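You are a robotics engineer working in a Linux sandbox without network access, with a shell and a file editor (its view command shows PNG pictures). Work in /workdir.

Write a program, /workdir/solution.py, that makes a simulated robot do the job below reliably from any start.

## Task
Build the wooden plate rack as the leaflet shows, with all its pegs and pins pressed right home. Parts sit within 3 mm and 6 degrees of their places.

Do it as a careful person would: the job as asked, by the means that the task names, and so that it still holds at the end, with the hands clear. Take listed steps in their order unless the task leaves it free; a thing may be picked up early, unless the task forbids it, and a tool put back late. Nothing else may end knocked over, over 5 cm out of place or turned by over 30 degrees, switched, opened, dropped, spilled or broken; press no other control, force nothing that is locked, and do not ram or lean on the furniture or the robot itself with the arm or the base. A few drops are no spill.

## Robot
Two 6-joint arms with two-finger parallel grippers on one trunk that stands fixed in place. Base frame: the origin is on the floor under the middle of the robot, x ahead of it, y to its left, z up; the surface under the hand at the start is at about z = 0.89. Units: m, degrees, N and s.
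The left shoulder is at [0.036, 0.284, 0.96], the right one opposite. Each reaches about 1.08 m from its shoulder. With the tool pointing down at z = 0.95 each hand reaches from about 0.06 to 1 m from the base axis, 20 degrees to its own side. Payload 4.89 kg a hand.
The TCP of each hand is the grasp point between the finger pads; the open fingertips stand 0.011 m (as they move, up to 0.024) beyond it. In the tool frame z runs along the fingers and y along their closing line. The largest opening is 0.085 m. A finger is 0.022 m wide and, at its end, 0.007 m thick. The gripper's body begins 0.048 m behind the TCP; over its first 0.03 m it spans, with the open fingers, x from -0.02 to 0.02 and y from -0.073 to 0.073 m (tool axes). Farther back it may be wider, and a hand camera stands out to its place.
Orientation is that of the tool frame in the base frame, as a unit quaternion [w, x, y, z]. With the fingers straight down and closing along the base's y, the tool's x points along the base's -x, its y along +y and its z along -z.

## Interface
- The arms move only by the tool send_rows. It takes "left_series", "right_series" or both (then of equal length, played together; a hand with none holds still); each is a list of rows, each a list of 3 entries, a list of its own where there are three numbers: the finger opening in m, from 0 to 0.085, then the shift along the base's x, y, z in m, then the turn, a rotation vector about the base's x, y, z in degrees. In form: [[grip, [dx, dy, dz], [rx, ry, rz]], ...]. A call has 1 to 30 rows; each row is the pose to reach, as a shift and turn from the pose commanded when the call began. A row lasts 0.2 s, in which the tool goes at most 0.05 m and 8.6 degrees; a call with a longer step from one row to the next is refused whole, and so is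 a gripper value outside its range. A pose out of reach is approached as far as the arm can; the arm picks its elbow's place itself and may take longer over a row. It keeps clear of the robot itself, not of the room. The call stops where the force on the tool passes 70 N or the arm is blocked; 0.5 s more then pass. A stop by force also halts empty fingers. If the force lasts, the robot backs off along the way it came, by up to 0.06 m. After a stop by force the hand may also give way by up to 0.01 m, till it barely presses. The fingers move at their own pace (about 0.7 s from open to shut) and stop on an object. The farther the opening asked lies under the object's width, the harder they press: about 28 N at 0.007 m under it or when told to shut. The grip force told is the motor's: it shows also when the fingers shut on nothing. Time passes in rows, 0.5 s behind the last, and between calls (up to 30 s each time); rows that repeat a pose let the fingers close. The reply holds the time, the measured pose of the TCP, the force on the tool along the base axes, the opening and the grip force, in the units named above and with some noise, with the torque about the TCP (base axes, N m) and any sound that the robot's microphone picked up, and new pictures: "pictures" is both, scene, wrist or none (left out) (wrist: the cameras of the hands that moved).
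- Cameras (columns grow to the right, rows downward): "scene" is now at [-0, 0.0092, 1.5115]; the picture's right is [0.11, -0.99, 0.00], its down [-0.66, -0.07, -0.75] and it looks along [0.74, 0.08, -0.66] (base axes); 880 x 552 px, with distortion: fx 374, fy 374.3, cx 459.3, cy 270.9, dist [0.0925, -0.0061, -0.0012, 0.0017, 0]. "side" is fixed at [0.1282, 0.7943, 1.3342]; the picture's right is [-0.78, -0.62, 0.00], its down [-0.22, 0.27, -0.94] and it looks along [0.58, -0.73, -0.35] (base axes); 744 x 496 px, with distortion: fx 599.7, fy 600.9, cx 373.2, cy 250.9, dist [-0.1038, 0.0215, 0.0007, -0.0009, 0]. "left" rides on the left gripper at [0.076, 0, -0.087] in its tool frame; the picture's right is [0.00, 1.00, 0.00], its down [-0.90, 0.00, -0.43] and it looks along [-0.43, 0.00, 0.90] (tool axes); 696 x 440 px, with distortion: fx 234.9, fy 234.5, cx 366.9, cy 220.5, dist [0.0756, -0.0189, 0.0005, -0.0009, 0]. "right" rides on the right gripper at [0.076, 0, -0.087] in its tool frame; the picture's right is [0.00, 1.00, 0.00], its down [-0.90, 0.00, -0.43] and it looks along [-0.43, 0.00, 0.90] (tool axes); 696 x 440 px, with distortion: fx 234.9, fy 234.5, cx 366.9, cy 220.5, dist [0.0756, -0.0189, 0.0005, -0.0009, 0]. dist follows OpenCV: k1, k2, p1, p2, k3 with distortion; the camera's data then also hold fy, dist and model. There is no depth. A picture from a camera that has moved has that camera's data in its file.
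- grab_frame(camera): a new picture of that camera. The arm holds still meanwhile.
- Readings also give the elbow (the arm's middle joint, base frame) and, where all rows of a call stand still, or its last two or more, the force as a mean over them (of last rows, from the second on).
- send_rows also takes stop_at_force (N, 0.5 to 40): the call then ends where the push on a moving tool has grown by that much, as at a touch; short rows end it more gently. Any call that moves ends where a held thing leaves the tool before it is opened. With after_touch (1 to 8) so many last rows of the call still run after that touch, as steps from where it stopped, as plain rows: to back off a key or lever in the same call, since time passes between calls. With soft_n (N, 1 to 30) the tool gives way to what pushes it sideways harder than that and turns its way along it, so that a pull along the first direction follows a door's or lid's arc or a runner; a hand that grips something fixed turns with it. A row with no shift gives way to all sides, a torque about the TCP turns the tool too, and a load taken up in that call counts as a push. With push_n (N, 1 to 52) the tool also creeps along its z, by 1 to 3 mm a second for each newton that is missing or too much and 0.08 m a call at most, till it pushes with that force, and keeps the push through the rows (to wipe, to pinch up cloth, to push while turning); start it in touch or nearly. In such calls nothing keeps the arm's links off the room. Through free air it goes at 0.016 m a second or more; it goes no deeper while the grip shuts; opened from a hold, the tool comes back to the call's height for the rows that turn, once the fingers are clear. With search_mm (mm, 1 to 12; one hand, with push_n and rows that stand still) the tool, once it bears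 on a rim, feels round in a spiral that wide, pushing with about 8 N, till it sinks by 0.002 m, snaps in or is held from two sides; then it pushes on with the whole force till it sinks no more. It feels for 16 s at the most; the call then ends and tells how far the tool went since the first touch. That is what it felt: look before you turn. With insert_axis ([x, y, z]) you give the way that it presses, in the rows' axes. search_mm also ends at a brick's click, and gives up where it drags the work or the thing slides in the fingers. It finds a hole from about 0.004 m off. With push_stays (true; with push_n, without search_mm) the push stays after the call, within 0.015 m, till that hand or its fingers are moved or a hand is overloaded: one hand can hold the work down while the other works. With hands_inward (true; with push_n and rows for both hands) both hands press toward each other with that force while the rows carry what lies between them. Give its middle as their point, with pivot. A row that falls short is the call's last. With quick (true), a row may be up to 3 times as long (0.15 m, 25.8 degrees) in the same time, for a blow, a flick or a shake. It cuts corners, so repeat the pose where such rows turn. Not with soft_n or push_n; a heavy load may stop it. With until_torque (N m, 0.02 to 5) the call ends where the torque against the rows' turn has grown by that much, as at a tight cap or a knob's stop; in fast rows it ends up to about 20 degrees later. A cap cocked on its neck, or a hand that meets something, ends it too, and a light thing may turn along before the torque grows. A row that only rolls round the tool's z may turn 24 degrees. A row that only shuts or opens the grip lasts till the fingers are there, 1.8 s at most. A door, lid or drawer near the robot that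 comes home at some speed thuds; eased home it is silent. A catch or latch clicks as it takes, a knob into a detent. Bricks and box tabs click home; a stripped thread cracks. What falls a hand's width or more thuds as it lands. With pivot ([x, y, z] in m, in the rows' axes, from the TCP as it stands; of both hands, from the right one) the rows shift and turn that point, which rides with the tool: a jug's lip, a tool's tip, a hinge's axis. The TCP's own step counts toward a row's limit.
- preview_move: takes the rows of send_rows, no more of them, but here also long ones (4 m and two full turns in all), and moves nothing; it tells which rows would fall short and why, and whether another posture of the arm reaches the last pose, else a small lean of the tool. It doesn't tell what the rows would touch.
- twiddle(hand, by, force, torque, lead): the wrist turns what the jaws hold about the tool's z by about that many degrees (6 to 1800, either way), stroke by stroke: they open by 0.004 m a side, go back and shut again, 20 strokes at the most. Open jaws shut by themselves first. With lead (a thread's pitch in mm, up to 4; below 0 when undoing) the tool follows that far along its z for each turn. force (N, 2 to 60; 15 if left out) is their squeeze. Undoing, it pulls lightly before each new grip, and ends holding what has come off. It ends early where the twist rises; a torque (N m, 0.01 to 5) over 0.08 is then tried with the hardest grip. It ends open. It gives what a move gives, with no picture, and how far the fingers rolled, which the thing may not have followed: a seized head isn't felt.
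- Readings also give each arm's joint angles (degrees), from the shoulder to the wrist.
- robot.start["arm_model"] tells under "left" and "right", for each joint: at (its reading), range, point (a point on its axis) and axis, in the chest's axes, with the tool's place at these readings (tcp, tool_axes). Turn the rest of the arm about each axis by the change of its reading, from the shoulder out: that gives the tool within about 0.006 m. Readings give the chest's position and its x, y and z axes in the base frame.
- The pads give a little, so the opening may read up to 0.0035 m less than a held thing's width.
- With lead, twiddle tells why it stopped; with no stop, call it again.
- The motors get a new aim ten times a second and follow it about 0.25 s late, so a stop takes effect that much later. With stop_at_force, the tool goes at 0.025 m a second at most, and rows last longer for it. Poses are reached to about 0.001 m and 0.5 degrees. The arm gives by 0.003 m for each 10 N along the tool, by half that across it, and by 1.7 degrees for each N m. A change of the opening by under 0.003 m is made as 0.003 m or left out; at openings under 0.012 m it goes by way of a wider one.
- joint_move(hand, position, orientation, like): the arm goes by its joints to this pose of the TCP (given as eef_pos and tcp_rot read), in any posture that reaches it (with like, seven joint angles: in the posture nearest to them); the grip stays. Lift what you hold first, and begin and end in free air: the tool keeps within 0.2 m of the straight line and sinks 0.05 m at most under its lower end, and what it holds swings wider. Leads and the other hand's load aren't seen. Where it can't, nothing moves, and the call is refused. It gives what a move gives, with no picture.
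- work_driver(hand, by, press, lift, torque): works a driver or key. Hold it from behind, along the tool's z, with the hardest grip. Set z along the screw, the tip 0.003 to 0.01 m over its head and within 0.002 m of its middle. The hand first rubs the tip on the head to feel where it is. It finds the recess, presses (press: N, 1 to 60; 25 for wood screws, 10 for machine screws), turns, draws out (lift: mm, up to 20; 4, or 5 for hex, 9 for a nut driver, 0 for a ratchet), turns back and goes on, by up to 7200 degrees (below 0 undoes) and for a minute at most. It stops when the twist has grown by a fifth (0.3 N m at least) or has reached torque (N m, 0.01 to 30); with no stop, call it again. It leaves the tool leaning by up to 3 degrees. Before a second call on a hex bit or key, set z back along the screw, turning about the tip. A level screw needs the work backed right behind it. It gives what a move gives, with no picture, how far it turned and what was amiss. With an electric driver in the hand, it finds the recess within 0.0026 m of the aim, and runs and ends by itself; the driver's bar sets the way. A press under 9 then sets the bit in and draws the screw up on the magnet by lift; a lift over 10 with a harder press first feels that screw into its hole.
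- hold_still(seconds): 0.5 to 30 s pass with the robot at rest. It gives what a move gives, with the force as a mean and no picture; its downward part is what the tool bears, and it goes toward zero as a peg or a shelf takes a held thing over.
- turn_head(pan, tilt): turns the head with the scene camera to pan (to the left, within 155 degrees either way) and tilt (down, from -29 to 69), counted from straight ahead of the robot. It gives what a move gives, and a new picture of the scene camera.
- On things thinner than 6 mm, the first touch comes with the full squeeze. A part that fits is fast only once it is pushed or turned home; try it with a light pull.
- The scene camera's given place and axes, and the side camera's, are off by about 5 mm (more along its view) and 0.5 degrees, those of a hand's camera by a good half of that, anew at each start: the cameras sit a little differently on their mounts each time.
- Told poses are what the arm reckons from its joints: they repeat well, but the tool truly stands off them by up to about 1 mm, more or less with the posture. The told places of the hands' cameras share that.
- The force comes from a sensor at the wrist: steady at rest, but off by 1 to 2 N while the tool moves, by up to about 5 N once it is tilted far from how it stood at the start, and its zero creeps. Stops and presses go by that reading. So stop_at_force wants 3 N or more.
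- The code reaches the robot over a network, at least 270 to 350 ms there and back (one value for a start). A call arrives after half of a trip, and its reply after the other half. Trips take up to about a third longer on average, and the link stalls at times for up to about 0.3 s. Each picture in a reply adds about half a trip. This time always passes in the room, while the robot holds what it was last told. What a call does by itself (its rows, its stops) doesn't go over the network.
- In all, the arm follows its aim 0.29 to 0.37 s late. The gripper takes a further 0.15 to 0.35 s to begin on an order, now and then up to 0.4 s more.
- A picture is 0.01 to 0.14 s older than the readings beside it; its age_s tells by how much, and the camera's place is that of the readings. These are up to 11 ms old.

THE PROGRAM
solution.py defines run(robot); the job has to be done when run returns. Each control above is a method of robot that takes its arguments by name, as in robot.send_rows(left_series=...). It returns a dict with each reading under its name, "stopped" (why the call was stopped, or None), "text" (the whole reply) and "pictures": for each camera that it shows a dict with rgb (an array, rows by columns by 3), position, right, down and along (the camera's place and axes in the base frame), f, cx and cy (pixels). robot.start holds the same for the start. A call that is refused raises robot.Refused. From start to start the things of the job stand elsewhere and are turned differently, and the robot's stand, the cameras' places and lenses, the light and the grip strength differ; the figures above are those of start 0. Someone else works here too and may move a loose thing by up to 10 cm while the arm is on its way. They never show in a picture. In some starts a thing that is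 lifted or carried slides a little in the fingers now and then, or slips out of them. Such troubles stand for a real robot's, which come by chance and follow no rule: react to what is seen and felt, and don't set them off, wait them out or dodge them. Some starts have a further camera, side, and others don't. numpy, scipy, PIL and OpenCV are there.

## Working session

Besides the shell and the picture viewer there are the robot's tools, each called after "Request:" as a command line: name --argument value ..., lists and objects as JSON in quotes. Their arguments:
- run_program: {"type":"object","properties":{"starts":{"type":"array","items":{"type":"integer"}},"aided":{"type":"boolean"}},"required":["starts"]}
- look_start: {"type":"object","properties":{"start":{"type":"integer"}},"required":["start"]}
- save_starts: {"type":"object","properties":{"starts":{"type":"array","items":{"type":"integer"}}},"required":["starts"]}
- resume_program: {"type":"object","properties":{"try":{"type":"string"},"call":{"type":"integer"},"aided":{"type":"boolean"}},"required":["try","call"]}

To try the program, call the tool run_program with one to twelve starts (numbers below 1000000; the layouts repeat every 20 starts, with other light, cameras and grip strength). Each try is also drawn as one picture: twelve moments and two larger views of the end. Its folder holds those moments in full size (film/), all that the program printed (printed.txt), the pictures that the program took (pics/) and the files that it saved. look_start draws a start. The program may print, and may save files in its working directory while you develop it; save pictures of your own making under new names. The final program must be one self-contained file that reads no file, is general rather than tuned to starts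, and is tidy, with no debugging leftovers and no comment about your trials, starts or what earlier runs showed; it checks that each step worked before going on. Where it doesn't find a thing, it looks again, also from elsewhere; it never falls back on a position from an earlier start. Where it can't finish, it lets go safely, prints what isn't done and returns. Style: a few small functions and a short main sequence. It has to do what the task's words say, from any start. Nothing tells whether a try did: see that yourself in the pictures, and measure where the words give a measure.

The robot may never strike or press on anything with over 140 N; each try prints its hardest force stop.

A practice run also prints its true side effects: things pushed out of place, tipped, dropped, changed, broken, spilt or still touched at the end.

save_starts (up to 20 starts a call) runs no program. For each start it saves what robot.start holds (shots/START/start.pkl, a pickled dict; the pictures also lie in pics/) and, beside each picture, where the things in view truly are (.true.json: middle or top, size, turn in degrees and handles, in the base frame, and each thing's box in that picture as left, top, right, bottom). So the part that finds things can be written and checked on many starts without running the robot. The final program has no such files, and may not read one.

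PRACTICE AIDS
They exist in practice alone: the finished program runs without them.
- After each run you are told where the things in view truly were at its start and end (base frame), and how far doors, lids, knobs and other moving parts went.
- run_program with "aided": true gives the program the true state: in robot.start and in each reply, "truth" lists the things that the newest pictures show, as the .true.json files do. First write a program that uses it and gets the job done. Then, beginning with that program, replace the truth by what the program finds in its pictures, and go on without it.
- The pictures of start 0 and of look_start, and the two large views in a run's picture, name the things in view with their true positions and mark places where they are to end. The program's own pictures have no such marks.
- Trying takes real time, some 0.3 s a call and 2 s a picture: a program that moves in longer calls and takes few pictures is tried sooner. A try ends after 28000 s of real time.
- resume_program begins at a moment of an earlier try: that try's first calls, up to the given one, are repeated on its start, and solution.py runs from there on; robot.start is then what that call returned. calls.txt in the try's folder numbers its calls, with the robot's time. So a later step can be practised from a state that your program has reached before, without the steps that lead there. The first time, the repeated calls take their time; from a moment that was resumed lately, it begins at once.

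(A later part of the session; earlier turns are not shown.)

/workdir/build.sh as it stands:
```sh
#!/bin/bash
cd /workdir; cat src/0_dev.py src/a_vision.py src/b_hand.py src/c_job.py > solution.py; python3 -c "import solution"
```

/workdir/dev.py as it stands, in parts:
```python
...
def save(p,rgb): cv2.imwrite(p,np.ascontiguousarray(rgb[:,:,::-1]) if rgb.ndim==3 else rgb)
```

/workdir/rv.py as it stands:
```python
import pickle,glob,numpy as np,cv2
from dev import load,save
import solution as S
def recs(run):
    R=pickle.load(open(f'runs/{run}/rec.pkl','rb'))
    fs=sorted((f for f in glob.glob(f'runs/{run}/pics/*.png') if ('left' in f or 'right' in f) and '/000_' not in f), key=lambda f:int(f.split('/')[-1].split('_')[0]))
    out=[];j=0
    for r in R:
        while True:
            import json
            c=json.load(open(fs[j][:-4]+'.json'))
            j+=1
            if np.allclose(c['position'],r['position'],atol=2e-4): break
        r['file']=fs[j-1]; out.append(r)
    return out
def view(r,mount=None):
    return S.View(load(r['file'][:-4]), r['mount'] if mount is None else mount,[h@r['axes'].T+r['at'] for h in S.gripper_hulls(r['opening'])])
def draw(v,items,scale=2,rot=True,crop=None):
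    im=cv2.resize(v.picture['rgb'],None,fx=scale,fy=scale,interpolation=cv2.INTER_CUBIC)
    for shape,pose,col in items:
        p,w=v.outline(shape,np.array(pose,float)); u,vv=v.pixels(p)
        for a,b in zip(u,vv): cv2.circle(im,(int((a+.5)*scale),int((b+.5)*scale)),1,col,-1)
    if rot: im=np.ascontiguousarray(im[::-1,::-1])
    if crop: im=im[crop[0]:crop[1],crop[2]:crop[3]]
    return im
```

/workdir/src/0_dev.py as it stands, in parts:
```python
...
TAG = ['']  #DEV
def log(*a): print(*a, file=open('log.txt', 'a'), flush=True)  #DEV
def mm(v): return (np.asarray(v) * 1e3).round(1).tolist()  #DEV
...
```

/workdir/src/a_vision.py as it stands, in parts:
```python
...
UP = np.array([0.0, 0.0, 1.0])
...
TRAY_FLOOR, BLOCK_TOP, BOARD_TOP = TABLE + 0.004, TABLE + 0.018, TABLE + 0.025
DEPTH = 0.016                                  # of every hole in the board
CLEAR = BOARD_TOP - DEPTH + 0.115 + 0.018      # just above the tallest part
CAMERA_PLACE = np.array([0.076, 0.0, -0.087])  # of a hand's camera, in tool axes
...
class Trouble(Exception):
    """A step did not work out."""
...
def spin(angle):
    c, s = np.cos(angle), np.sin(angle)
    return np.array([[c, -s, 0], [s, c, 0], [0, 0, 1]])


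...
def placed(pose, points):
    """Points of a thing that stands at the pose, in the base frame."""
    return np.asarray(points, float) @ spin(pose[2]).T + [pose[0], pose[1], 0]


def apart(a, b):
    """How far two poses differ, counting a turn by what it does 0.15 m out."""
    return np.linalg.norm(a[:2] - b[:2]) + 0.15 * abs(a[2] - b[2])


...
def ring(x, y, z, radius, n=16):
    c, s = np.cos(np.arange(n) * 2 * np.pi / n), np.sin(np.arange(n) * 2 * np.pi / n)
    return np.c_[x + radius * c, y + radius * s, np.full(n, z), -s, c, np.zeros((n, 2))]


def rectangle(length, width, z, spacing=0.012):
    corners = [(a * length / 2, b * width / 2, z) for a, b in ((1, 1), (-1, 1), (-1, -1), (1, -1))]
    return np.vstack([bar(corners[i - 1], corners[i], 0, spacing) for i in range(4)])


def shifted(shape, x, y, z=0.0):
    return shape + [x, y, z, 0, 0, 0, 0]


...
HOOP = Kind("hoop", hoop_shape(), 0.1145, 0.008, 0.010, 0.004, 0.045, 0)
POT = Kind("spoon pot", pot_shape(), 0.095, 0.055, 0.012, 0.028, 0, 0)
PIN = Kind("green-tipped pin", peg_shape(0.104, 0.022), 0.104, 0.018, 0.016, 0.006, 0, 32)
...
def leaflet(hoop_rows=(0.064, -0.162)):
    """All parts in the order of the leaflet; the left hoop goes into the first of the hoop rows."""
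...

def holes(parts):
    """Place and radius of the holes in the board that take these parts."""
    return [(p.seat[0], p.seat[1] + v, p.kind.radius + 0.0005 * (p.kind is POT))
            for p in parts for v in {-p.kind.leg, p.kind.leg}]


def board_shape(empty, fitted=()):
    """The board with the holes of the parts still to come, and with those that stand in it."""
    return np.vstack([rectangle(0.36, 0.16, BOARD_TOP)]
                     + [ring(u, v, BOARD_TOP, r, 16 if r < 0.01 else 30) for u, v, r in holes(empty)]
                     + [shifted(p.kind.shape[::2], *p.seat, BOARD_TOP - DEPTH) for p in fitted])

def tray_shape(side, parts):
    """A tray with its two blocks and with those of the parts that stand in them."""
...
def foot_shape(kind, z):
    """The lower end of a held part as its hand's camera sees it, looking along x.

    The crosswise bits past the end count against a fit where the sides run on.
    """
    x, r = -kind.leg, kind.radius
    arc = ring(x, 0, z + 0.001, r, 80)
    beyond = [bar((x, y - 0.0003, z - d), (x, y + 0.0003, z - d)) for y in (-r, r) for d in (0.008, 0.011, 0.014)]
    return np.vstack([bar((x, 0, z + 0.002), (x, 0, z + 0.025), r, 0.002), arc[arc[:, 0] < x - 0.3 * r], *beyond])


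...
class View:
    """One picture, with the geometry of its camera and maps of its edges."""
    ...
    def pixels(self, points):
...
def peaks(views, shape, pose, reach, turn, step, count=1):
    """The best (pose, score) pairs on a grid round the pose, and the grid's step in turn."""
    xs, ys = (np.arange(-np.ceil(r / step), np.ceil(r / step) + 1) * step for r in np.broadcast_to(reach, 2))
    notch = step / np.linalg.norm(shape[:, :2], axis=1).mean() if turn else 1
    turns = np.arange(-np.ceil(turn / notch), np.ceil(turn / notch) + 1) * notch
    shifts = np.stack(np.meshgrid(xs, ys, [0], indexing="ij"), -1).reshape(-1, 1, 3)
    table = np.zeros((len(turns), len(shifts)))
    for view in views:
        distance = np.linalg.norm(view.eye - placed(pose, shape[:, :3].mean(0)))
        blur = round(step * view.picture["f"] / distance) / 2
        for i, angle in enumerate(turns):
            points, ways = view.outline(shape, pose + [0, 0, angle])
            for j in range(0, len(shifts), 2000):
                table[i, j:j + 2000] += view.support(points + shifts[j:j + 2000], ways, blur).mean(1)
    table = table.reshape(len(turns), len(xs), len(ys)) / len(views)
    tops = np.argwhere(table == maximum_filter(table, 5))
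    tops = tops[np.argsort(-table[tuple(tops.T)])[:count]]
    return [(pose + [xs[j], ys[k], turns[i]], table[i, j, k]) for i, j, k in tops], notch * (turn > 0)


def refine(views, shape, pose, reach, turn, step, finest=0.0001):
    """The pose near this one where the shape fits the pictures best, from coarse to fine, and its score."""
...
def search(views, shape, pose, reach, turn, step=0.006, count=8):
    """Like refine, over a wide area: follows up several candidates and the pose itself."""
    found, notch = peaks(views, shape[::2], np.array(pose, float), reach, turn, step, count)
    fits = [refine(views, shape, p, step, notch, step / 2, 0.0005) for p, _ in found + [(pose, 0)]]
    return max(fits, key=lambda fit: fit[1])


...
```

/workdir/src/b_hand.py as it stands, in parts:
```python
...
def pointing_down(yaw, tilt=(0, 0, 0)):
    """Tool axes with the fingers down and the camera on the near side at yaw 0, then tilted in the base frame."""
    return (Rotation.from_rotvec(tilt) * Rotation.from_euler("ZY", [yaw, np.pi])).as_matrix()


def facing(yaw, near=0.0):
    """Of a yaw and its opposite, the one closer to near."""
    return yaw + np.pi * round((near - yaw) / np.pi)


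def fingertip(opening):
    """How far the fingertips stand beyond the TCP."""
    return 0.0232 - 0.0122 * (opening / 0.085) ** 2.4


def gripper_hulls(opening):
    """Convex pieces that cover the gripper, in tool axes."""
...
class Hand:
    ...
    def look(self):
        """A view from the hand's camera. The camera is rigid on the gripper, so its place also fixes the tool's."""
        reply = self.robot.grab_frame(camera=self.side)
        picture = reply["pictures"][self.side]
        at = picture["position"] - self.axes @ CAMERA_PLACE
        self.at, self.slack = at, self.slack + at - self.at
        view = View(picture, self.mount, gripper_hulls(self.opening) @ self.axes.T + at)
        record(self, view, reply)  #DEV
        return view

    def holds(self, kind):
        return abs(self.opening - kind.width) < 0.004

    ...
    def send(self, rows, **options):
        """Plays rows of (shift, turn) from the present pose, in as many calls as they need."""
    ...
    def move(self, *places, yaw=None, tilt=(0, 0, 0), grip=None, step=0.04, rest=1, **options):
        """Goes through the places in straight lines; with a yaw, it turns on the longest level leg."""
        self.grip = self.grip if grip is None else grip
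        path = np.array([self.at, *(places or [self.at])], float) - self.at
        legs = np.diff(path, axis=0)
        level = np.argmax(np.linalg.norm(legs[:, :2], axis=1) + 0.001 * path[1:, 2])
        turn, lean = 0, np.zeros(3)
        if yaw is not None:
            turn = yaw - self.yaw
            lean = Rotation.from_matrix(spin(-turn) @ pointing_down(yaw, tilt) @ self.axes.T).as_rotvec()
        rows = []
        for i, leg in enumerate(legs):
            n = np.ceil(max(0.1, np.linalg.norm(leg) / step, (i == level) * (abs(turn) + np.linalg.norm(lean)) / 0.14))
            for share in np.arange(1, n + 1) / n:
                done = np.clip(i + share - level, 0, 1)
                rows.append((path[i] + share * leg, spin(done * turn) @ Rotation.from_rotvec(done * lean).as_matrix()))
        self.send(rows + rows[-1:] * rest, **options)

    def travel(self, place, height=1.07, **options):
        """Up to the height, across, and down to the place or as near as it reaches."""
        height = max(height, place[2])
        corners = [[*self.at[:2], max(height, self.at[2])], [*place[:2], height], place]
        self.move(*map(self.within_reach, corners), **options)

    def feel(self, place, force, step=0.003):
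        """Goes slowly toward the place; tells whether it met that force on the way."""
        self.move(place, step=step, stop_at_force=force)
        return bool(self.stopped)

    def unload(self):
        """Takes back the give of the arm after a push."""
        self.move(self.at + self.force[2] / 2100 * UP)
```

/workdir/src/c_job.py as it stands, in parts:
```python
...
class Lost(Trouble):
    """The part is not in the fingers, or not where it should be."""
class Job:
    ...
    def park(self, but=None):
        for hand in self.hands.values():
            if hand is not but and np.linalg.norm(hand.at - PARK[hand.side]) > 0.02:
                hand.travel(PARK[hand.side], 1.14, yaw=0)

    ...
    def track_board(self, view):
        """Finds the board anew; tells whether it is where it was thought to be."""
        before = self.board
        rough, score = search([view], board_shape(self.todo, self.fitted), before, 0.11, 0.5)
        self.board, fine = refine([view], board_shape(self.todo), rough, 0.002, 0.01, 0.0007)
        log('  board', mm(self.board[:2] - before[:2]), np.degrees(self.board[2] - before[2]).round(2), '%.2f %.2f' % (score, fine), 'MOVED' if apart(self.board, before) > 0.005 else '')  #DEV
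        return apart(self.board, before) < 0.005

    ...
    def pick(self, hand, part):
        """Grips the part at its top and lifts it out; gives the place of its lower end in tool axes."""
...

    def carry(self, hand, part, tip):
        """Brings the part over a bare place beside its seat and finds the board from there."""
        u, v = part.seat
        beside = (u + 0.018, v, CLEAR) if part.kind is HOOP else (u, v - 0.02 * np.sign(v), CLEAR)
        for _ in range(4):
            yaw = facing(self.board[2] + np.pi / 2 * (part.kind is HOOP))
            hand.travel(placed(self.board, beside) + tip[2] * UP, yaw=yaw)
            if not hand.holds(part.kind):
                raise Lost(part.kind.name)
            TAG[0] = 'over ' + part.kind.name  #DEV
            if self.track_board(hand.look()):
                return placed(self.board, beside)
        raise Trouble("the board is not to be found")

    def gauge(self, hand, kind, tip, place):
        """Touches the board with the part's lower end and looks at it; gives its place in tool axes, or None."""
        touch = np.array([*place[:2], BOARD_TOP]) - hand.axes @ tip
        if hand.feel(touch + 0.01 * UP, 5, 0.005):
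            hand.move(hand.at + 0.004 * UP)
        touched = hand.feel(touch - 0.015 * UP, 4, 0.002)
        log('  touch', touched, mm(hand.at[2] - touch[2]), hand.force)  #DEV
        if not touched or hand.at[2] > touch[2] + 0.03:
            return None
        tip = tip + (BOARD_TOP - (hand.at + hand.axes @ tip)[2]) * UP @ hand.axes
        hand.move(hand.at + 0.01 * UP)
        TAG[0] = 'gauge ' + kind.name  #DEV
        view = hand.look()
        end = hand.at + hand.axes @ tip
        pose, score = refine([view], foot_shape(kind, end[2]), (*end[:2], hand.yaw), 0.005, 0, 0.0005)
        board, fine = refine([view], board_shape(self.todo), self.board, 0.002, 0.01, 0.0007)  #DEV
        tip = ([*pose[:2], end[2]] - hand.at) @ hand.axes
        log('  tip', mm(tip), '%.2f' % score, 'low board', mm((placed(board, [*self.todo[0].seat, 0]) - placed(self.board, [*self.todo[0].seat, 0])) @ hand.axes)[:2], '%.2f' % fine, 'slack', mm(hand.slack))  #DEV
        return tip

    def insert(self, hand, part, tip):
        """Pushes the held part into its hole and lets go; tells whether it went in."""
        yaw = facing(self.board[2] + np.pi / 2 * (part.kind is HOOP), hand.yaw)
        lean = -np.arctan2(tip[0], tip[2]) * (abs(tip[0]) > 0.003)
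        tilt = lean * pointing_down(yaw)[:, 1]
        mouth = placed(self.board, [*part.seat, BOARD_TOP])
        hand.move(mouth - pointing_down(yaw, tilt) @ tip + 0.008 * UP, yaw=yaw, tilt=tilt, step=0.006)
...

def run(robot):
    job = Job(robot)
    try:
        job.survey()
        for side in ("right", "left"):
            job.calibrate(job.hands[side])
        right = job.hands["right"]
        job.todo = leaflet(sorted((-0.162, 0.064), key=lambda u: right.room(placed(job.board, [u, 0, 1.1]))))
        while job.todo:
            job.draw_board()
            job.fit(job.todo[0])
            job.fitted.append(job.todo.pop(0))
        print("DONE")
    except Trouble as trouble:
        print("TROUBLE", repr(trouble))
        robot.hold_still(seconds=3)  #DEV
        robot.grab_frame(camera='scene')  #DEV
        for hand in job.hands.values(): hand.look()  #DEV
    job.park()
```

```bash
cd /workdir && python3 - <<'E'
import re
def sub(path, a, b):
    s=open(path).read(); assert s.count(a)==1,(path,a,s.count(a)); open(path,'w').write(s.replace(a,b))
A,B,C='src/a_vision.py','src/b_hand.py','src/c_job.py'
sub(A,'''def holes(parts):
    """Place and radius of the holes in the board that take these parts."""
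    return [(p.seat[0], p.seat[1] + v, p.kind.radius + 0.0005 * (p.kind is POT))
            for p in parts for v in {-p.kind.leg, p.kind.leg}]


def board_shape(empty, fitted=()):
    """The board with the holes of the parts still to come, and with those that stand in it."""
    return np.vstack([rectangle(0.36, 0.16, BOARD_TOP)]
                     + [ring(u, v, BOARD_TOP, r, 16 if r < 0.01 else 30) for u, v, r in holes(empty)]
''','''def bare_place(part):
    """A place on the board near the part's seat where it can be set down and seen."""
    u, v = part.seat
    if part.kind in (POT, PIN):
        return 0.135, -0.033
    return (u + 0.018, v) if part.kind is HOOP else (u, v - 0.02 * np.sign(v))


def holes(parts):
    """Place and radius of the holes in the board that take these parts."""
    return [(p.seat[0], p.seat[1] + v, p.kind.radius + 0.0005 * (p.kind is POT))
            for p in parts for v in {-p.kind.leg, p.kind.leg}]


def holes_shape(parts):
    return np.vstack([ring(u, v, BOARD_TOP, r, 16 if r < 0.01 else 30) for u, v, r in holes(parts)])


def board_shape(empty, fitted=()):
    """The board with the holes of the parts still to come, and with those that stand in it."""
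    return np.vstack([rectangle(0.36, 0.16, BOARD_TOP), holes_shape(empty)]
''')
sub(A,'if part.kind in (POT, PIN):','if part.kind is POT or part.kind is PIN:')
sub(A,'''    arc = ring(x, 0, z + 0.001, r, 80)
''','''    arc = np.vstack([ring(x, 0, z + height, r, 80) for height in [0.001] + [0.0285] * (kind is POT)])
''')
sub(A,'''    The crosswise bits past the end count against a fit where the sides run on.
''','''    The pot's second arc is where its slots end. The crosswise bits past the end count against a fit
    where the sides run on.
''')
sub(A,'''    shifts = np.stack(np.meshgrid(xs, ys, [0], indexing="ij"), -1).reshape(-1, 1, 3)
''','''    grid = np.stack(np.meshgrid(xs, ys, [0], indexing="ij"), -1)[:, :, 0] @ spin(pose[2]).T
    shifts = grid.reshape(-1, 1, 3)
''')
sub(A,'(pose + [xs[j], ys[k], turns[i]], table','(pose + grid[j, k] + [0, 0, turns[i]], table')
sub(A,'on a grid round the pose,','on a grid round the pose, along its own axes,')
sub(B,'''        at = picture["position"] - self.axes @ CAMERA_PLACE
        self.at, self.slack = at, self.slack + at - self.at
        view = View(picture, self.mount, gripper_hulls(self.opening) @ self.axes.T + at)
''','''        error = (picture["position"] - self.axes @ CAMERA_PLACE - self.at) * [1, 1, 0]
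        self.at, self.slack = self.at + error, self.slack + error
        view = View(picture, self.mount, gripper_hulls(self.opening) @ self.axes.T + self.at)
''')
sub(B,'''        self.send(rows + rows[-1:] * rest, **options)
''','''        self.send(rows + rows[-1:] * rest, **options)
        if self.stopped and "left the tool" in self.stopped:
            self.move(*places[-2:], yaw=yaw, tilt=tilt, step=step, rest=rest, **options)
        elif self.stopped and not options:
            raise Trouble(f"the {self.side} arm was stopped: {self.stopped}")
''')
s=open(C).read()
i,j=s.index('    def carry('),s.index('def run(')
s=s[:i]+'''    def carry(self, hand, part, tip):
        """Brings the part over a bare place beside its seat and finds the board from there."""
        for _ in range(4):
            yaw = facing(self.board[2] + np.pi / 2 * (part.kind is HOOP))
            hand.travel(placed(self.board, [*bare_place(part), CLEAR]) + tip[2] * UP, yaw=yaw)
            if not hand.holds(part.kind):
                raise Lost(part.kind.name)
            TAG[0] = 'over ' + part.kind.name  #DEV
            if self.track_board(hand.look()):
                return
        raise Trouble("the board is not to be found")

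    def aim(self, hand, part, tip, place, height):
        """Brings the part's lower end to that height over a place on the board, leaning the hand so that it is upright."""
        yaw = facing(self.board[2] + np.pi / 2 * (part.kind is HOOP), hand.yaw)
        tilt = -np.arctan2(tip[0], tip[2]) * (abs(tip[0]) > 0.003) * pointing_down(yaw)[:, 1]
        goal = placed(self.board, [*place, BOARD_TOP + height]) - pointing_down(yaw, tilt) @ tip
        hand.move([*goal[:2], hand.at[2]], yaw=yaw, tilt=tilt, step=0.006)
        hand.move(goal + 0.012 * UP, rest=0)
        return hand.feel(goal, 5, 0.005)

    def sight(self, hand, part, tip):
        """Looks where the part's lower end and its hole are; gives the end's place in tool axes."""
        TAG[0] = 'gauge ' + part.kind.name  #DEV
        view = [hand.look()]
        end = hand.at + hand.axes @ tip
        near, far = (refine(view, foot_shape(part.kind, end[2]), (*end[:2], hand.yaw), reach, 0, 0.0005)
                     for reach in (0.002, (0.03, 0.004)))
        pose, score = far if far[1] > near[1] + 0.04 else near
        board, seen = refine(view, holes_shape([part]), self.board, 0.002, 0, 0.0005)
        log('  tip', mm(([*pose[:2], end[2]] - hand.at) @ hand.axes), '%.2f %.2f' % (near[1], far[1]), 'far', mm((far[0] - near[0]) @ hand.axes)[:2], 'hole', mm((board - self.board) @ hand.axes)[:2], '%.2f' % seen)  #DEV
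        if seen > 0.3:
            self.board = board
        return ([*pose[:2], end[2]] - hand.at) @ hand.axes

    def gauge(self, hand, part, tip):
        """Finds how the part sits in the fingers, by sight and by touching the board with it; None if it can't."""
        for _ in range(3):
            if self.aim(hand, part, tip, bare_place(part), 0.01):
                break
            before, tip = tip, self.sight(hand, part, tip)
            if abs(tip[0] - before[0]) < 0.003:
                break
        touched = hand.feel(hand.at - 0.025 * UP, 4, 0.002)
        error = BOARD_TOP - (hand.at + hand.axes @ tip)[2]
        log('  touch', touched, mm(error), hand.force)  #DEV
        hand.move(hand.at + 0.01 * UP)
        if touched and abs(error) < 0.025:
            return self.sight(hand, part, tip + error * UP @ hand.axes)

    def insert(self, hand, part, tip):
        """Pushes the held part into its hole and lets go; tells whether it went in."""
        self.aim(hand, part, tip, part.seat, 0.008)
        mouth = placed(self.board, [*part.seat, BOARD_TOP]) - hand.axes @ tip
        hand.move(mouth + 0.004 * UP)
        hand.feel(mouth - (DEPTH + 0.004) * UP, 9 if part.kind.press else 6)
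        log('  in', mm(mouth[2] - hand.at[2]), 'xy', mm(hand.at[:2] - mouth[:2]), hand.force)  #DEV
        if hand.at[2] > mouth[2] - 0.004:
            hand.move(rest=2, push_n=12 if part.kind.press else 8, search_mm=2, insert_axis=[0, 0, -1])
            log('  SEARCH', mm(mouth[2] - hand.at[2]), 'xy', mm(hand.at[:2] - mouth[:2]), hand.force)  #DEV
        if 0.004 < mouth[2] - hand.at[2] < DEPTH - 0.002:
            hand.feel([*hand.at[:2], mouth[2] - DEPTH - 0.006], 15)
        depth = mouth[2] - hand.at[2]
        log('  pushed', mm(depth), hand.force)  #DEV
        hand.unload()
        if depth < 0.01:
            return False
        hand.move(grip=min(0.085, part.kind.width + 0.016))
        return True

    def press(self, hand, part):
        """Presses on the part's top with the fingertips, and makes sure by its height that it is home."""
        kind, tips = part.kind, 0.048 * (part.kind is POT)
        home = placed(self.board, [*part.seat, BOARD_TOP - DEPTH + kind.height + fingertip(tips)])
        hand.move([*hand.at[:2], home[2] + 0.022])
        hand.move(home + 0.02 * UP, yaw=hand.yaw, grip=tips, rest=4)
        if not hand.feel(home - 0.008 * UP, 4, 0.004):
            raise Lost(kind.name)
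        touch = hand.at[2] - home[2]  #DEV
        for force in (kind.press, 1.5 * kind.press):
            if force:
                hand.move(rest=8, push_n=force)
            proud = hand.at[2] - home[2]
            log('  press', mm(touch), mm(proud), hand.force)  #DEV
            if proud < (0.002 if force else 0.003):
                hand.move(home + 0.03 * UP, step=0.01)
                return
        raise Trouble(f"a {kind.name} stands {proud * 1000:.0f} mm proud")

    def fit(self, part):
        hand = self.hands[part.side]
        self.park(but=hand)
        tip = self.pick(hand, part)
        for _ in range(5):
            self.carry(hand, part, tip)
            gauged = self.gauge(hand, part, tip)
            if gauged is not None:
                tip = gauged
                if self.insert(hand, part, tip):
                    return self.press(hand, part)
            log('  RETRY')  #DEV
        raise Trouble(f"a {part.kind.name} does not go into its hole")


'''+s[j:]
open(C,'w').write(s)
E
./build.sh
```

```text
(no output)
```

Request:
run_program --starts '[24,28,37,35]'

```text
start 24: the program ran to its end; ended at 903 s after 443 calls; force stops 0; side effects: none; picture: runs/011_start24/film.png
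truly, at the start (base frame, m): plate rack board middle [0.54, 0.097, 0.902], turned -14.0 degrees; steel hoop middle [0.683, 0.372, 0.952], turned -5.0 degrees; steel hoop middle [0.71, -0.245, 0.951], turned 0.0 degrees; steel spoon pot middle [0.698, -0.38, 0.941], turned -90.0 degrees; long peg middle [0.537, 0.45, 0.951], turned -95.0 degrees; long peg middle [0.531, 0.385, 0.951], turned -95.0 degrees; long peg middle [0.526, 0.319, 0.951], turned -95.0 degrees; long peg middle [0.613, 0.444, 0.951], turned -95.0 degrees; long peg middle [0.608, 0.378, 0.951], turned -95.0 degrees; long peg middle [0.603, 0.313, 0.951], turned -95.0 degrees; short peg middle [0.558, -0.184, 0.929], turned -90.0 degrees; short peg middle [0.558, -0.25, 0.929], turned -90.0 degrees; short peg middle [0.558, -0.316, 0.929], turned -90.0 degrees; short peg middle [0.635, -0.184, 0.929], turned -90.0 degrees; green-tipped pin middle [0.635, -0.25, 0.946], turned -90.0 degrees; green-tipped pin middle [0.635, -0.316, 0.946], turned -90.0 degrees
truly, at the end (base frame, m): plate rack board middle [0.54, 0.097, 0.902], turned -14.0 degrees; steel hoop middle [0.602, 0.082, 0.957], turned -14.0 degrees; steel hoop middle [0.383, 0.135, 0.957], turned -13.0 degrees; steel spoon pot middle [0.672, 0.1, 0.946], turned -103.0 degrees; long peg middle [0.408, 0.083, 0.956], turned -104.0 degrees; long peg middle [0.429, 0.17, 0.956], turned -103.0 degrees; long peg middle [0.445, 0.074, 0.956], turned -103.0 degrees; long peg middle [0.466, 0.161, 0.956], turned -103.0 degrees; long peg middle [0.482, 0.065, 0.956], turned -103.0 degrees; long peg middle [0.503, 0.152, 0.956], turned -104.0 degrees; short peg middle [0.519, 0.056, 0.934], turned -104.0 degrees; short peg middle [0.54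, 0.143, 0.934], turned -104.0 degrees; short peg middle [0.556, 0.047, 0.934], turned -103.0 degrees; short peg middle [0.577, 0.134, 0.934], turned -103.0 degrees; green-tipped pin middle [0.628, 0.023, 0.951], turned -104.0 degrees; green-tipped pin middle [0.677, 0.011, 0.951], turned -102.0 degrees
DONE

start 28: the program ran to its end; ended at 930 s after 467 calls; force stops 0; side effects: none; picture: runs/011_start28/film.png
truly, at the start (base frame, m): plate rack board middle [0.575, 0.013, 0.902], turned 52.0 degrees; steel hoop middle [0.672, 0.361, 0.952], turned 1.0 degrees; steel hoop middle [0.71, -0.295, 0.951], turned 0.0 degrees; steel spoon pot middle [0.698, -0.43, 0.941], turned -90.0 degrees; long peg middle [0.519, 0.424, 0.951], turned -89.0 degrees; long peg middle [0.52, 0.358, 0.951], turned -89.0 degrees; long peg middle [0.521, 0.292, 0.951], turned -89.0 degrees; long peg middle [0.596, 0.425, 0.951], turned -89.0 degrees; long peg middle [0.597, 0.359, 0.951], turned -89.0 degrees; long peg middle [0.598, 0.293, 0.951], turned -89.0 degrees; short peg middle [0.558, -0.234, 0.929], turned -90.0 degrees; short peg middle [0.558, -0.3, 0.929], turned -90.0 degrees; short peg middle [0.558, -0.366, 0.929], turned -90.0 degrees; short peg middle [0.635, -0.234, 0.929], turned -90.0 degrees; green-tipped pin middle [0.635, -0.3, 0.946], turned -90.0 degrees; green-tipped pin middle [0.635, -0.366, 0.946], turned -90.0 degrees
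truly, at the end (base frame, m): plate rack board middle [0.546, 0.013, 0.902], turned 55.0 degrees; steel hoop middle [0.582, 0.065, 0.957], turned -125.0 degrees; steel hoop middle [0.454, -0.121, 0.957], turned -125.0 degrees; steel spoon pot middle [0.591, 0.137, 0.946], turned -34.0 degrees; long peg middle [0.512, -0.116, 0.956], turned -35.0 degrees; long peg middle [0.438, -0.065, 0.956], turned -34.0 degrees; long peg middle [0.534, -0.084, 0.956], turned -34.0 degrees; long peg middle [0.459, -0.033, 0.956], turned -33.0 degrees; long peg middle [0.555, -0.053, 0.956], turned -35.0 degrees; long peg middle [0.481, -0.002, 0.956], turned -34.0 degrees; short peg middle [0.577, -0.022, 0.934], turned -34.0 degrees; short peg middle [0.502, 0.029, 0.934], turned -35.0 degrees; short peg middle [0.598, 0.01, 0.934], turned -35.0 degrees; short peg middle [0.524, 0.061, 0.934], turned -34.0 degrees; green-tipped pin middle [0.647, 0.068, 0.951], turned -35.0 degrees; green-tipped pin middle [0.675, 0.109, 0.951], turned -35.0 degrees
DONE

start 37: the program ran to its end; ended at 909 s after 449 calls; force stops 0; side effects: none; picture: runs/011_start37/film.png
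truly, at the start (base frame, m): plate rack board middle [0.519, 0.173, 0.902], turned 1.0 degrees; steel hoop middle [0.649, 0.455, 0.952], turned 2.0 degrees; steel hoop middle [0.66, -0.195, 0.951], turned 0.0 degrees; steel spoon pot middle [0.648, -0.33, 0.941], turned -90.0 degrees; long peg middle [0.494, 0.516, 0.951], turned -88.0 degrees; long peg middle [0.497, 0.45, 0.951], turned -88.0 degrees; long peg middle [0.499, 0.384, 0.951], turned -88.0 degrees; long peg middle [0.571, 0.519, 0.951], turned -88.0 degrees; long peg middle [0.574, 0.453, 0.951], turned -88.0 degrees; long peg middle [0.576, 0.387, 0.951], turned -88.0 degrees; short peg middle [0.508, -0.134, 0.929], turned -90.0 degrees; short peg middle [0.508, -0.2, 0.929], turned -90.0 degrees; short peg middle [0.508, -0.266, 0.929], turned -90.0 degrees; short peg middle [0.585, -0.134, 0.929], turned -90.0 degrees; green-tipped pin middle [0.585, -0.2, 0.946], turned -90.0 degrees; green-tipped pin middle [0.585, -0.266, 0.946], turned -90.0 degrees
truly, at the end (base frame, m): plate rack board middle [0.495, 0.125, 0.902], turned 1.0 degrees; steel hoop middle [0.558, 0.126, 0.957], turned -179.0 degrees; steel hoop middle [0.332, 0.123, 0.957], turned -179.0 degrees; steel spoon pot middle [0.622, 0.162, 0.946], turned -89.0 degrees; long peg middle [0.37, 0.078, 0.956], turned -89.0 degrees; long peg middle [0.369, 0.168, 0.956], turned -89.0 degrees; long peg middle [0.408, 0.079, 0.956], turned -90.0 degrees; long peg middle [0.407, 0.169, 0.956], turned -89.0 degrees; long peg middle [0.446, 0.079, 0.956], turned -89.0 degrees; long peg middle [0.445, 0.169, 0.956], turned -89.0 degrees; short peg middle [0.484, 0.08, 0.934], turned -89.0 degrees; short peg middle [0.483, 0.17,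 0.934], turned -89.0 degrees; short peg middle [0.522, 0.08, 0.934], turned -89.0 degrees; short peg middle [0.521, 0.17, 0.934], turned -89.0 degrees; green-tipped pin middle [0.598, 0.075, 0.951], turned -89.0 degrees; green-tipped pin middle [0.648, 0.075, 0.951], turned -90.0 degrees
DONE

start 35: the program ran to its end; ended at 864 s after 442 calls; force stops 0; side effects: none; picture: runs/011_start35/film.png
truly, at the start (base frame, m): plate rack board middle [0.604, 0.124, 0.902], turned -92.0 degrees; steel hoop middle [0.705, 0.441, 0.952], turned 1.0 degrees; steel hoop middle [0.71, -0.195, 0.951], turned 0.0 degrees; steel spoon pot middle [0.698, -0.33, 0.941], turned -90.0 degrees; long peg middle [0.552, 0.505, 0.951], turned -89.0 degrees; long peg middle [0.553, 0.439, 0.951], turned -89.0 degrees; long peg middle [0.553, 0.373, 0.951], turned -89.0 degrees; long peg middle [0.629, 0.506, 0.951], turned -89.0 degrees; long peg middle [0.63, 0.44, 0.951], turned -89.0 degrees; long peg middle [0.63, 0.374, 0.951], turned -89.0 degrees; short peg middle [0.558, -0.134, 0.929], turned -90.0 degrees; short peg middle [0.558, -0.2, 0.929], turned -90.0 degrees; short peg middle [0.558, -0.266, 0.929], turned -90.0 degrees; short peg middle [0.635, -0.134, 0.929], turned -90.0 degrees; green-tipped pin middle [0.635, -0.2, 0.946], turned -90.0 degrees; green-tipped pin middle [0.635, -0.266, 0.946], turned -90.0 degrees
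truly, at the end (base frame, m): plate rack board middle [0.604, 0.124, 0.902], turned -92.0 degrees; steel hoop middle [0.608, 0.285, 0.957], turned -92.0 degrees; steel hoop middle [0.601, 0.06, 0.957], turned -92.0 degrees; steel spoon pot middle [0.633, -0.006, 0.946], turned -1.0 degrees; long peg middle [0.562, 0.25, 0.956], turned -2.0 degrees; long peg middle [0.652, 0.247, 0.956], turned -2.0 degrees; long peg middle [0.561, 0.212, 0.956], turned -2.0 degrees; long peg middle [0.651, 0.209, 0.956], turned -1.0 degrees; long peg middle [0.56, 0.174, 0.956], turned -2.0 degrees; long peg middle [0.65, 0.171, 0.956], turned -2.0 degrees; short peg middle [0.559, 0.136, 0.934], turned -2.0 degrees; short peg middle [0.649, 0.133, 0.934], turned -1.0 degrees; short peg middle [0.558, 0.098, 0.934], turned -2.0 degrees; short peg middle [0.648, 0.095, 0.934], turned -2.0 degrees; green-tipped pin middle [0.548, 0.023, 0.951], turned -2.0 degrees; green-tipped pin middle [0.547, -0.028, 0.951], turned -3.0 degrees
DONE
```

```bash
cd /workdir && cp solution.py keep_v3.py && cp -r src old/src_v3 && ls runs/011_start24 runs/011_start24/film | head -40; cat runs/011_start24/printed.txt | cut -c1-300
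```

```text
runs/011_start24:
calls.txt
film
film.png
log.txt
pics
printed.txt
rec.pkl
solution.py

runs/011_start24/film:
00_0s.png
01_50s.png
02_76s.png
03_116s.png
04_167s.png
05_210s.png
06_296s.png
07_368s.png
08_506s.png
09_712s.png
10_792s.png
11_903s.png
DONE
```

```bash
cd /workdir && cat > st.py <<'E'
import sys,re,glob,numpy as np
for f in sorted(sum([glob.glob(f'runs/{a}*/log.txt') for a in sys.argv[1:]],[])):
    L=open(f).read().split('\n'); out=[]
    def nums(l): return [float(x) for x in re.findall(r'-?\d+\.?\d*',l)]
    g=lambda k:[nums(l) for l in L if l.startswith(k)]
    tip=np.array([n[:10] for n in g('  tip')]); pr=np.array([n[:2] for n in g('  press')]); to=np.array([n[0] for n in g('  touch')])
    bd=np.array([n[:5] for n in g('  board')])
    tr=np.array([nums(l)[:7] for l in L if ' tray ' in l and 'part' in l])
    print(f[5:-8],'sv',[n for n in g('survey')],'cal',[n[-1] for n in g('calib')][1::2],'srch',len(g('  SEARCH')),'retry',len(g('  RETRY')),'moved',sum('MOVED' in l for l in L),'drag',len(g('drag')),'snap',sum('snap' in l for l in L),'thud',sum('thud' in l for l in L),
      '\n    tip|x|<%.1f |y|<%.1f sc>%.2f far+%.2f hole<%.1f >%.2f'%(abs(tip[:,0]).max(),abs(tip[:,1]).max(),tip[:,3].min(),(tip[:,4]-tip[:,3]).max(),abs(tip[:,7:9]).max(),tip[:,9].min()),'touch %.1f..%.1f'%(to.min(),to.max()),'proud %.1f..%.1f'%(pr[:,1].min(),pr[:,1].max()),'board>%.2f %.2f'%(bd[:,3].min(),bd[:,4].min()),'tray>%.2f part>%.2f'%(tr[:,3].min(),tr[:,6].min()))
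E
python3 st.py 011; grep -A7 -E "^(hoop|spoon|green)" runs/011_start24/log.txt | grep -E "tip|^hoop|^spoon| in |SEARCH" | cut -c1-130
```

```text
011_start24 sv [[0.51, 0.36, 0.42]] cal [0.2] srch 3 retry 0 moved 0 drag 0 snap 12 thud 0 
    tip|x|<1.2 |y|<0.9 sc>0.18 far+0.00 hole<0.5 >0.34 touch -0.2..0.4 proud -0.6..0.8 board>0.17 0.26 tray>0.36 part>0.27
011_start28 sv [[0.49, 0.34, 0.39]] cal [0.18] srch 1 retry 1 moved 1 drag 1 snap 12 thud 0 
    tip|x|<1.2 |y|<1.4 sc>0.10 far+0.01 hole<0.9 >0.37 touch -0.2..1.0 proud -0.5..1.1 board>0.19 0.29 tray>0.37 part>0.36
011_start35 sv [[0.53, 0.35, 0.42]] cal [0.12] srch 2 retry 0 moved 0 drag 0 snap 12 thud 0 
    tip|x|<1.6 |y|<1.4 sc>0.16 far+0.00 hole<0.6 >0.34 touch -0.3..0.2 proud -0.2..1.1 board>0.14 0.30 tray>0.38 part>0.35
011_start37 sv [[0.56, 0.35, 0.43]] cal [0.17] srch 2 retry 0 moved 0 drag 1 snap 12 thud 0 
    tip|x|<2.9 |y|<1.6 sc>0.11 far+0.00 hole<0.9 >0.38 touch -0.3..0.2 proud -0.3..1.0 board>0.19 0.26 tray>0.36 part>0.37
hoop tray [0.4, -0.5] -0.1 0.58 part [0.1, 1.4] 0.37 slack [0.5, 0.4, 0.0]
  tip [-0.3, -0.1, 104.6] 0.21 0.21 far [0.0, 0.0] hole [-0.2, 0.2] 0.36
  tip [-0.3, -0.1, 104.3] 0.21 0.21 far [0.0, 0.0] hole [0.1, -0.2] 0.36
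  in 15.6 xy [-0.1, -0.1] [-0.6, -1.3, 1.1]
hoop tray [-0.7, -0.8] 0.0 0.47 part [-0.7, 2.9] 0.27 slack [0.6, -1.3, 0.0]
  tip [-0.8, 0.2, 104.2] 0.19 0.19 far [0.0, 0.0] hole [-0.1, 0.4] 0.34
  tip [-0.6, 0.4, 104.2] 0.18 0.18 far [0.0, 0.0] hole [-0.1, 0.0] 0.34
  in 15.7 xy [0.0, 0.1] [0.3, 0.0, 1.2]
spoon pot tray [-0.8, 0.3] 0.2 0.40 part [-0.8, 1.4] 0.52 slack [0.4, -0.9, 0.0]
  tip [-0.0, 0.4, 82.9] 0.18 0.18 far [0.0, 0.0] hole [0.4, -0.1] 0.52
  tip [-0.1, 0.5, 83.1] 0.19 0.19 far [0.0, 0.0] hole [0.0, -0.1] 0.53
  in 15.9 xy [-0.4, -0.2] [0.7, 0.3, 0.8]
green-tipped pin tray [0.7, 0.6] -0.1 0.54 part [0.1, -0.1] 0.39 slack [0.1, -0.7, 0.0]
  tip [0.3, 0.7, 88.0] 0.29 0.29 far [0.0, 0.0] hole [-0.1, -0.0] 0.72
  tip [0.2, 0.6, 88.2] 0.28 0.28 far [0.0, 0.0] hole [0.0, 0.0] 0.72
  in 12.1 xy [0.2, 0.2] [0.6, 0.6, -0.7]
green-tipped pin tray [-0.6, -0.3] 0.0 0.54 part [0.0, -0.2] 0.39 slack [0.1, -1.1, 0.0]
  tip [-0.3, -0.3, 88.2] 0.32 0.32 far [0.0, 0.0] hole [-0.5, -0.1] 0.52
  tip [-0.2, -0.2, 87.8] 0.31 0.31 far [0.0, 0.0] hole [-0.0, -0.1] 0.51
  in 1.4 xy [-0.0, -0.1] [0.2, 0.1, -0.1]
   note right stopped in row 3 (right hand): it sank and bears again, or is held from two sides; the commanded pose is now the mea
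  SEARCH 15.6 xy [-0.1, -0.5] [0.8, 0.0, 0.8]
```

```bash
cd /workdir && grep -B8 -A8 -E "RETRY|MOVED" runs/011_start28/log.txt | cut -c1-170; cat runs/011_start24/pics/*.true.json 2>/dev/null | head -5; ls runs/011_start24/pics | head -8
```

```text
survey [0.49 0.34 0.39]
calib [16, 16, 14, 16] [2.5, -1.1, 7.4] [ 0.11 -0.06 -0.29] [575.1, 11.5] 52.24 [0.1  0.23]
calib [16, 16, 14, 16] [0.2, -1.2, -1.5] [ 0.25 -0.39 -0.17] [575.8, 12.8] 52.09 [0.07 0.18]
  board [-0.5, 0.1] 0.06 0.35 0.35 
drag left [-40.0, 0.0, 0.0] w 0.0168
  board [11.0, -0.3] 3.17 0.58 0.59 MOVED
long peg tray [11.4, 0.3] -0.6 0.37 part [0.2, 0.0] 0.48 slack [0.8, 0.5, 0.0]
long peg tray [-0.3, -0.2] -0.1 0.37 part [1.4, 0.3] 0.48 slack [0.4, 0.3, 0.0]
  board [0.3, -0.7] -0.19 0.34 0.34 
  tip [-0.9, -0.9, 102.8] 0.22 0.22 far [0.0, 0.0] hole [-0.6, -0.1] 0.71
  touch True -0.1 [-0.1, -0.2, 0.4]
  tip [-0.3, -0.6, 102.9] 0.23 0.23 far [0.0, 0.0] hole [-0.1, 0.1] 0.71
  in 12.2 xy [0.1, -0.2] [0.4, -0.1, -0.3]
   note left  ['heard: snap'] [511.4, -115.7, 1002.2] 0.012 126.1
--
long peg tray [-0.1, 0.4] 0.1 0.50 part [0.1, -0.1] 0.47 slack [0.7, 0.2, 0.0]
  board [-0.2, -0.9] -0.05 0.36 0.36 
  tip [-0.9, -1.4, 103.3] 0.22 0.22 far [0.0, 0.0] hole [-0.4, 0.1] 0.69
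  touch True -0.2 [0.3, 0.1, 1.3]
  tip [-0.9, -1.4, 103.5] 0.22 0.22 far [0.0, 0.0] hole [-0.1, 0.0] 0.69
  in 0.4 xy [-0.4, 0.6] [0.2, 0.0, 1.0]
  SEARCH 1.0 xy [-1.9, -0.7] [1.9, 0.9, 8.7]
  pushed 1.0 [1.9, 0.9, 8.7]
  RETRY
  board [-0.3, -0.5] 0.0 0.36 0.36 
  tip [-1.2, -0.2, 103.5] 0.26 0.26 far [0.0, 0.0] hole [-0.3, -0.4] 0.66
  touch True 1.0 [0.4, 0.0, 0.3]
  tip [-0.7, -0.3, 102.5] 0.26 0.26 far [0.0, 0.0] hole [-0.2, 0.2] 0.66
  in 12.2 xy [0.0, 0.1] [0.3, 0.0, -1.4]
   note left  ['heard: snap'] [459.5, -34.1, 1002.0] 0.012 325.1
  pushed 15.5 [-0.8, 1.2, 10.3]
  press 0.9 -0.3 [0.0, -0.1, 30.6]
000_left.json
000_left.png
000_right.json
000_right.png
000_scene.json
000_scene.png
000_side.json
000_side.png
```

```bash
cd /workdir && cat > t6.py <<'E'
import sys,numpy as np,cv2
from rv import *
run,tag=sys.argv[1],sys.argv[2]
R=[r for r in recs(run) if r['tag'].startswith(tag)]
ims=[]
for r in [R[int(i)] for i in sys.argv[3:]]:
    v=view(r)
    im=draw(v,[],scale=5)
    h,w=im.shape[:2]
    u,vv=v.pixels(r['at']+r['axes']@[0,0,0.07])
    cu,cv=int(w-u*5),int(h-vv*5)
    ims.append(im[max(0,cv-250):max(0,cv-250)+560,cu-180:cu+180])
save('v/a.png',np.hstack(ims))
E
grep -E "^  tip" runs/011_start28/log.txt | head -14 | cut -c1-40; python3 t6.py 011_start28 "gauge long" 1 9 11 13
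```

```text
  tip [-0.9, -0.9, 102.8] 0.22 0.22 far 
  tip [-0.3, -0.6, 102.9] 0.23 0.23 far 
  tip [-0.7, -0.5, 103.5] 0.22 0.22 far 
  tip [-0.8, -0.7, 103.5] 0.23 0.23 far 
  tip [0.6, -0.4, 102.9] 0.15 0.15 far [
  tip [0.5, -0.4, 103.0] 0.15 0.15 far [
  tip [-0.9, -1.4, 103.3] 0.22 0.22 far 
  tip [-0.9, -1.4, 103.5] 0.22 0.22 far 
  tip [-1.2, -0.2, 103.5] 0.26 0.26 far 
  tip [-0.7, -0.3, 102.5] 0.26 0.26 far 
  tip [-0.6, -0.8, 103.2] 0.23 0.23 far 
  tip [-0.5, -0.9, 103.3] 0.22 0.22 far 
  tip [0.1, -0.2, 103.9] 0.21 0.21 far [
  tip [-0.4, -0.8, 103.8] 0.21 0.21 far 
```

View /workdir/v/a.png

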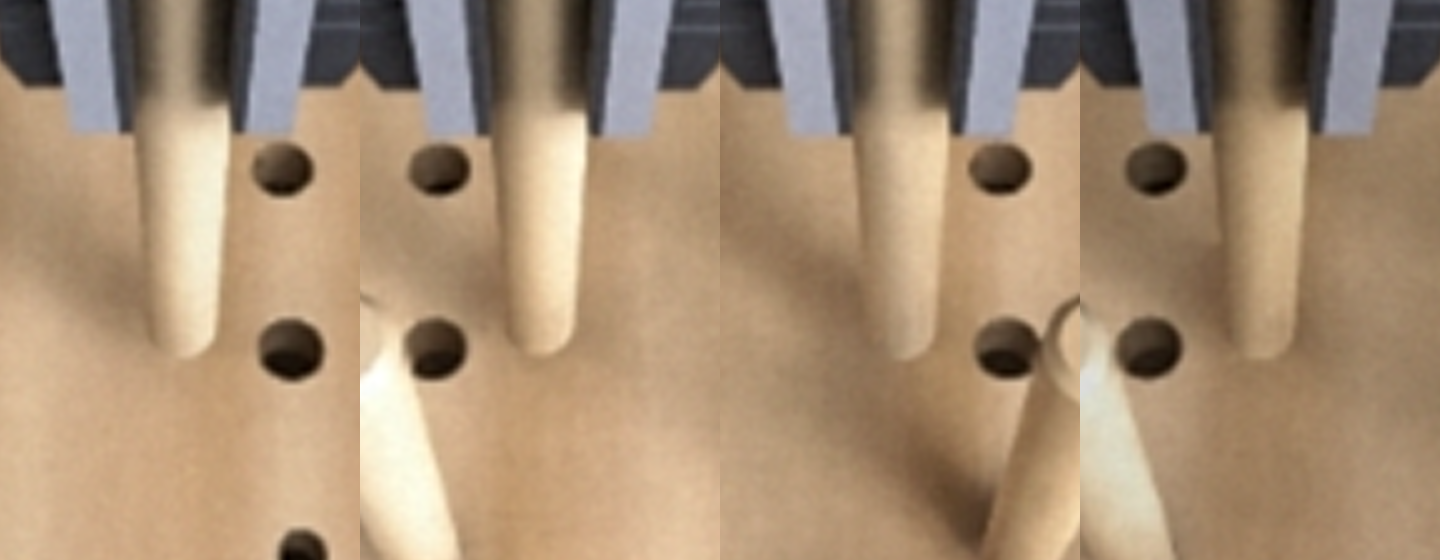

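```bash
cd /workdir && nproc && cat > t9.py <<'E'
import sys,numpy as np,re,time
from rv import *
from multiprocessing import Pool
def job(run):
    rng=np.random.default_rng(0); out=[]
    R=recs(run); txt=open(f'runs/{run}/log.txt').read()
    m=re.findall(r'\[([-\d.]+), ([-\d.]+)\] ([-\d.]+)',[l for l in txt.split('\n') if l.startswith('calib')][-1])[0]
    board=np.array([float(m[0])/1e3,float(m[1])/1e3,np.radians(float(m[2]))])
    todo=S.leaflet(); fitted=[]; trays={}; last=None; started=False
    for r in R:
        t=r['tag'].split()[0]
        if t=='pick' and last=='gauge': fitted.append(todo.pop(0))
        last=t
        if t not in('pick','over'): continue
        v=[view(r)]; p=todo[0]
        if t=='over':
            if p.kind is S.HOOP and len(todo)==5:
                q=((r['at']-[*board[:2],0])@S.spin(board[2]))[0]
                todo=S.leaflet((0.064,-0.162) if q>0 else (-0.162,0.064))[10:]
            sh=S.board_shape(todo,fitted); prior=board
            if not started:
                yaw=board[2]; prior=np.array([*(r['at']-S.spin(yaw)@[*S.bare_place(p),0])[:2],yaw]); started=True
            true,s0=S.refine(v,sh,prior,0.01,0.05,0.002,0.0005); board=true
        else:
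            sh=S.tray_shape(p.side,todo)
            if p.side not in trays:
                yaw=np.arctan2(-r['axes'][0,1],r['axes'][1,1]); trays[p.side]=np.array([*(r['at']-S.spin(yaw)@[*p.spot,0])[:2],yaw])
            true,s0=S.refine(v,sh,trays[p.side],0.015,0.05,0.002,0.0005); trays[p.side]=true
            if p.kind.press:
                e=[(q in todo, S.refine(v,S.shifted(q.kind.shape,0,0,S.TRAY_FLOOR),[*S.placed(true,[*q.spot,0])[:2],true[2]],0.001,0,0.001)[1]) for q in S.leaflet() if q.kind is p.kind] if False else []
        a=rng.uniform(0,7); d=np.array([0.1*np.cos(a),0.1*np.sin(a),rng.uniform(-.45,.45)])
        t0=time.process_time(); f,s=S.search(v,sh,true+d,0.11,0.5); dt=time.process_time()-t0
        w,sw=S.search(v,sh,true+[0,0,1.3],0.11,0.5)
        out.append('%s%d %s%.2f/%.2f'%(t[0],len(fitted),'' if S.apart(f,true)<0.003 else 'WRONG(%.0f,%.2f) '%(S.apart(f,true)*1e3,s),s0,sw))
    return run+' dt %.1f '%dt+' '.join(out)
with Pool(4) as P:
    for o in P.map(job,sys.argv[1:]): print(o)
E
time python3 t9.py 011_start24 011_start28 011_start35 011_start37
```

```text
2
011_start24 dt 0.7 p0 0.38/0.13 p0 0.37/0.13 o0 0.37/0.07 p1 0.38/0.12 o1 0.35/0.07 p2 0.38/0.09 o2 0.38/0.08 p3 0.49/0.13 o3 0.36/0.07 p4 0.53/0.10 o4 0.40/0.07 p5 0.53/0.12 o5 0.40/0.07 p6 0.37/0.13 p6 0.36/0.12 o6 0.33/0.06 p7 0.38/0.09 o7 0.37/0.07 p8 0.37/0.08 o8 0.28/0.05 p9 0.44/0.11 o9 0.31/0.06 p10 0.58/0.14 o10 0.44/0.08 p11 0.47/0.10 o11 0.40/0.09 p12 0.40/0.10 o12 0.17/0.07 p13 0.54/0.11 o13 0.19/0.06 p14 0.54/0.11 o14 0.17/0.06
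011_start28 dt 0.7 p0 0.36/0.13 p0 0.37/0.13 o0 0.34/0.05 p1 0.38/0.11 o1 0.33/0.05 p2 0.38/0.08 o2 0.37/0.08 p3 0.50/0.12 o3 0.36/0.06 o3 0.36/0.07 p4 0.52/0.09 o4 0.38/0.07 p5 0.52/0.11 o5 0.38/0.06 p6 0.38/0.13 p6 0.39/0.11 o6 0.33/0.06 p7 0.43/0.09 o7 0.37/0.05 p8 0.39/0.09 o8 0.30/0.05 p9 0.48/0.11 o9 0.32/0.05 p10 0.57/0.14 o10 0.53/0.10 p11 0.51/0.10 o11 0.40/0.10 p12 0.38/0.11 o12 0.19/0.07 p13 0.58/0.13 o13 0.21/0.05 p14 0.58/0.11 o14 0.19/0.05
011_start35 dt 0.6 p0 0.37/0.13 o0 0.44/0.07 p1 0.38/0.11 o1 0.42/0.07 p2 0.38/0.09 o2 0.43/0.08 p3 0.49/0.13 o3 0.40/0.06 p4 0.53/0.11 o4 0.39/0.07 p5 0.52/0.11 o5 0.37/0.07 p6 0.38/0.12 p6 0.38/0.13 o6 0.29/0.07 p7 0.41/0.09 o7 0.29/0.06 p8 0.39/0.09 o8 0.31/0.06 p9 0.48/0.11 o9 0.31/0.05 p10 0.58/0.14 o10 0.45/0.10 p11 0.52/0.11 o11 0.39/0.09 p12 0.44/0.10 o12 0.14/0.06 p13 0.57/0.11 o13 0.20/0.07 p14 0.58/0.12 o14 0.18/0.07
011_start37 dt 0.7 p0 0.36/0.12 o0 0.37/0.07 p1 0.38/0.12 o1 0.34/0.07 p2 0.38/0.09 o2 0.38/0.07 p3 0.50/0.12 o3 0.35/0.06 p4 0.53/0.11 o4 0.38/0.06 p5 0.54/0.11 o5 0.38/0.07 p6 0.39/0.11 o6 0.32/0.06 p7 0.42/0.08 o7 0.36/0.05 p8 0.40/0.09 o8 0.27/0.06 p9 0.48/0.11 o9 0.32/0.06 p10 0.59/0.14 o10 0.49/0.13 p11 0.52/0.10 o11 0.44/0.15 p12 0.43/0.11 o12 0.19/0.09 p13 0.58/0.12 o13 0.21/0.05 p14 0.59/0.12 o14 0.20/0.06
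real	1m12.394s
user	2m20.347s
sys	0m2.486s
```

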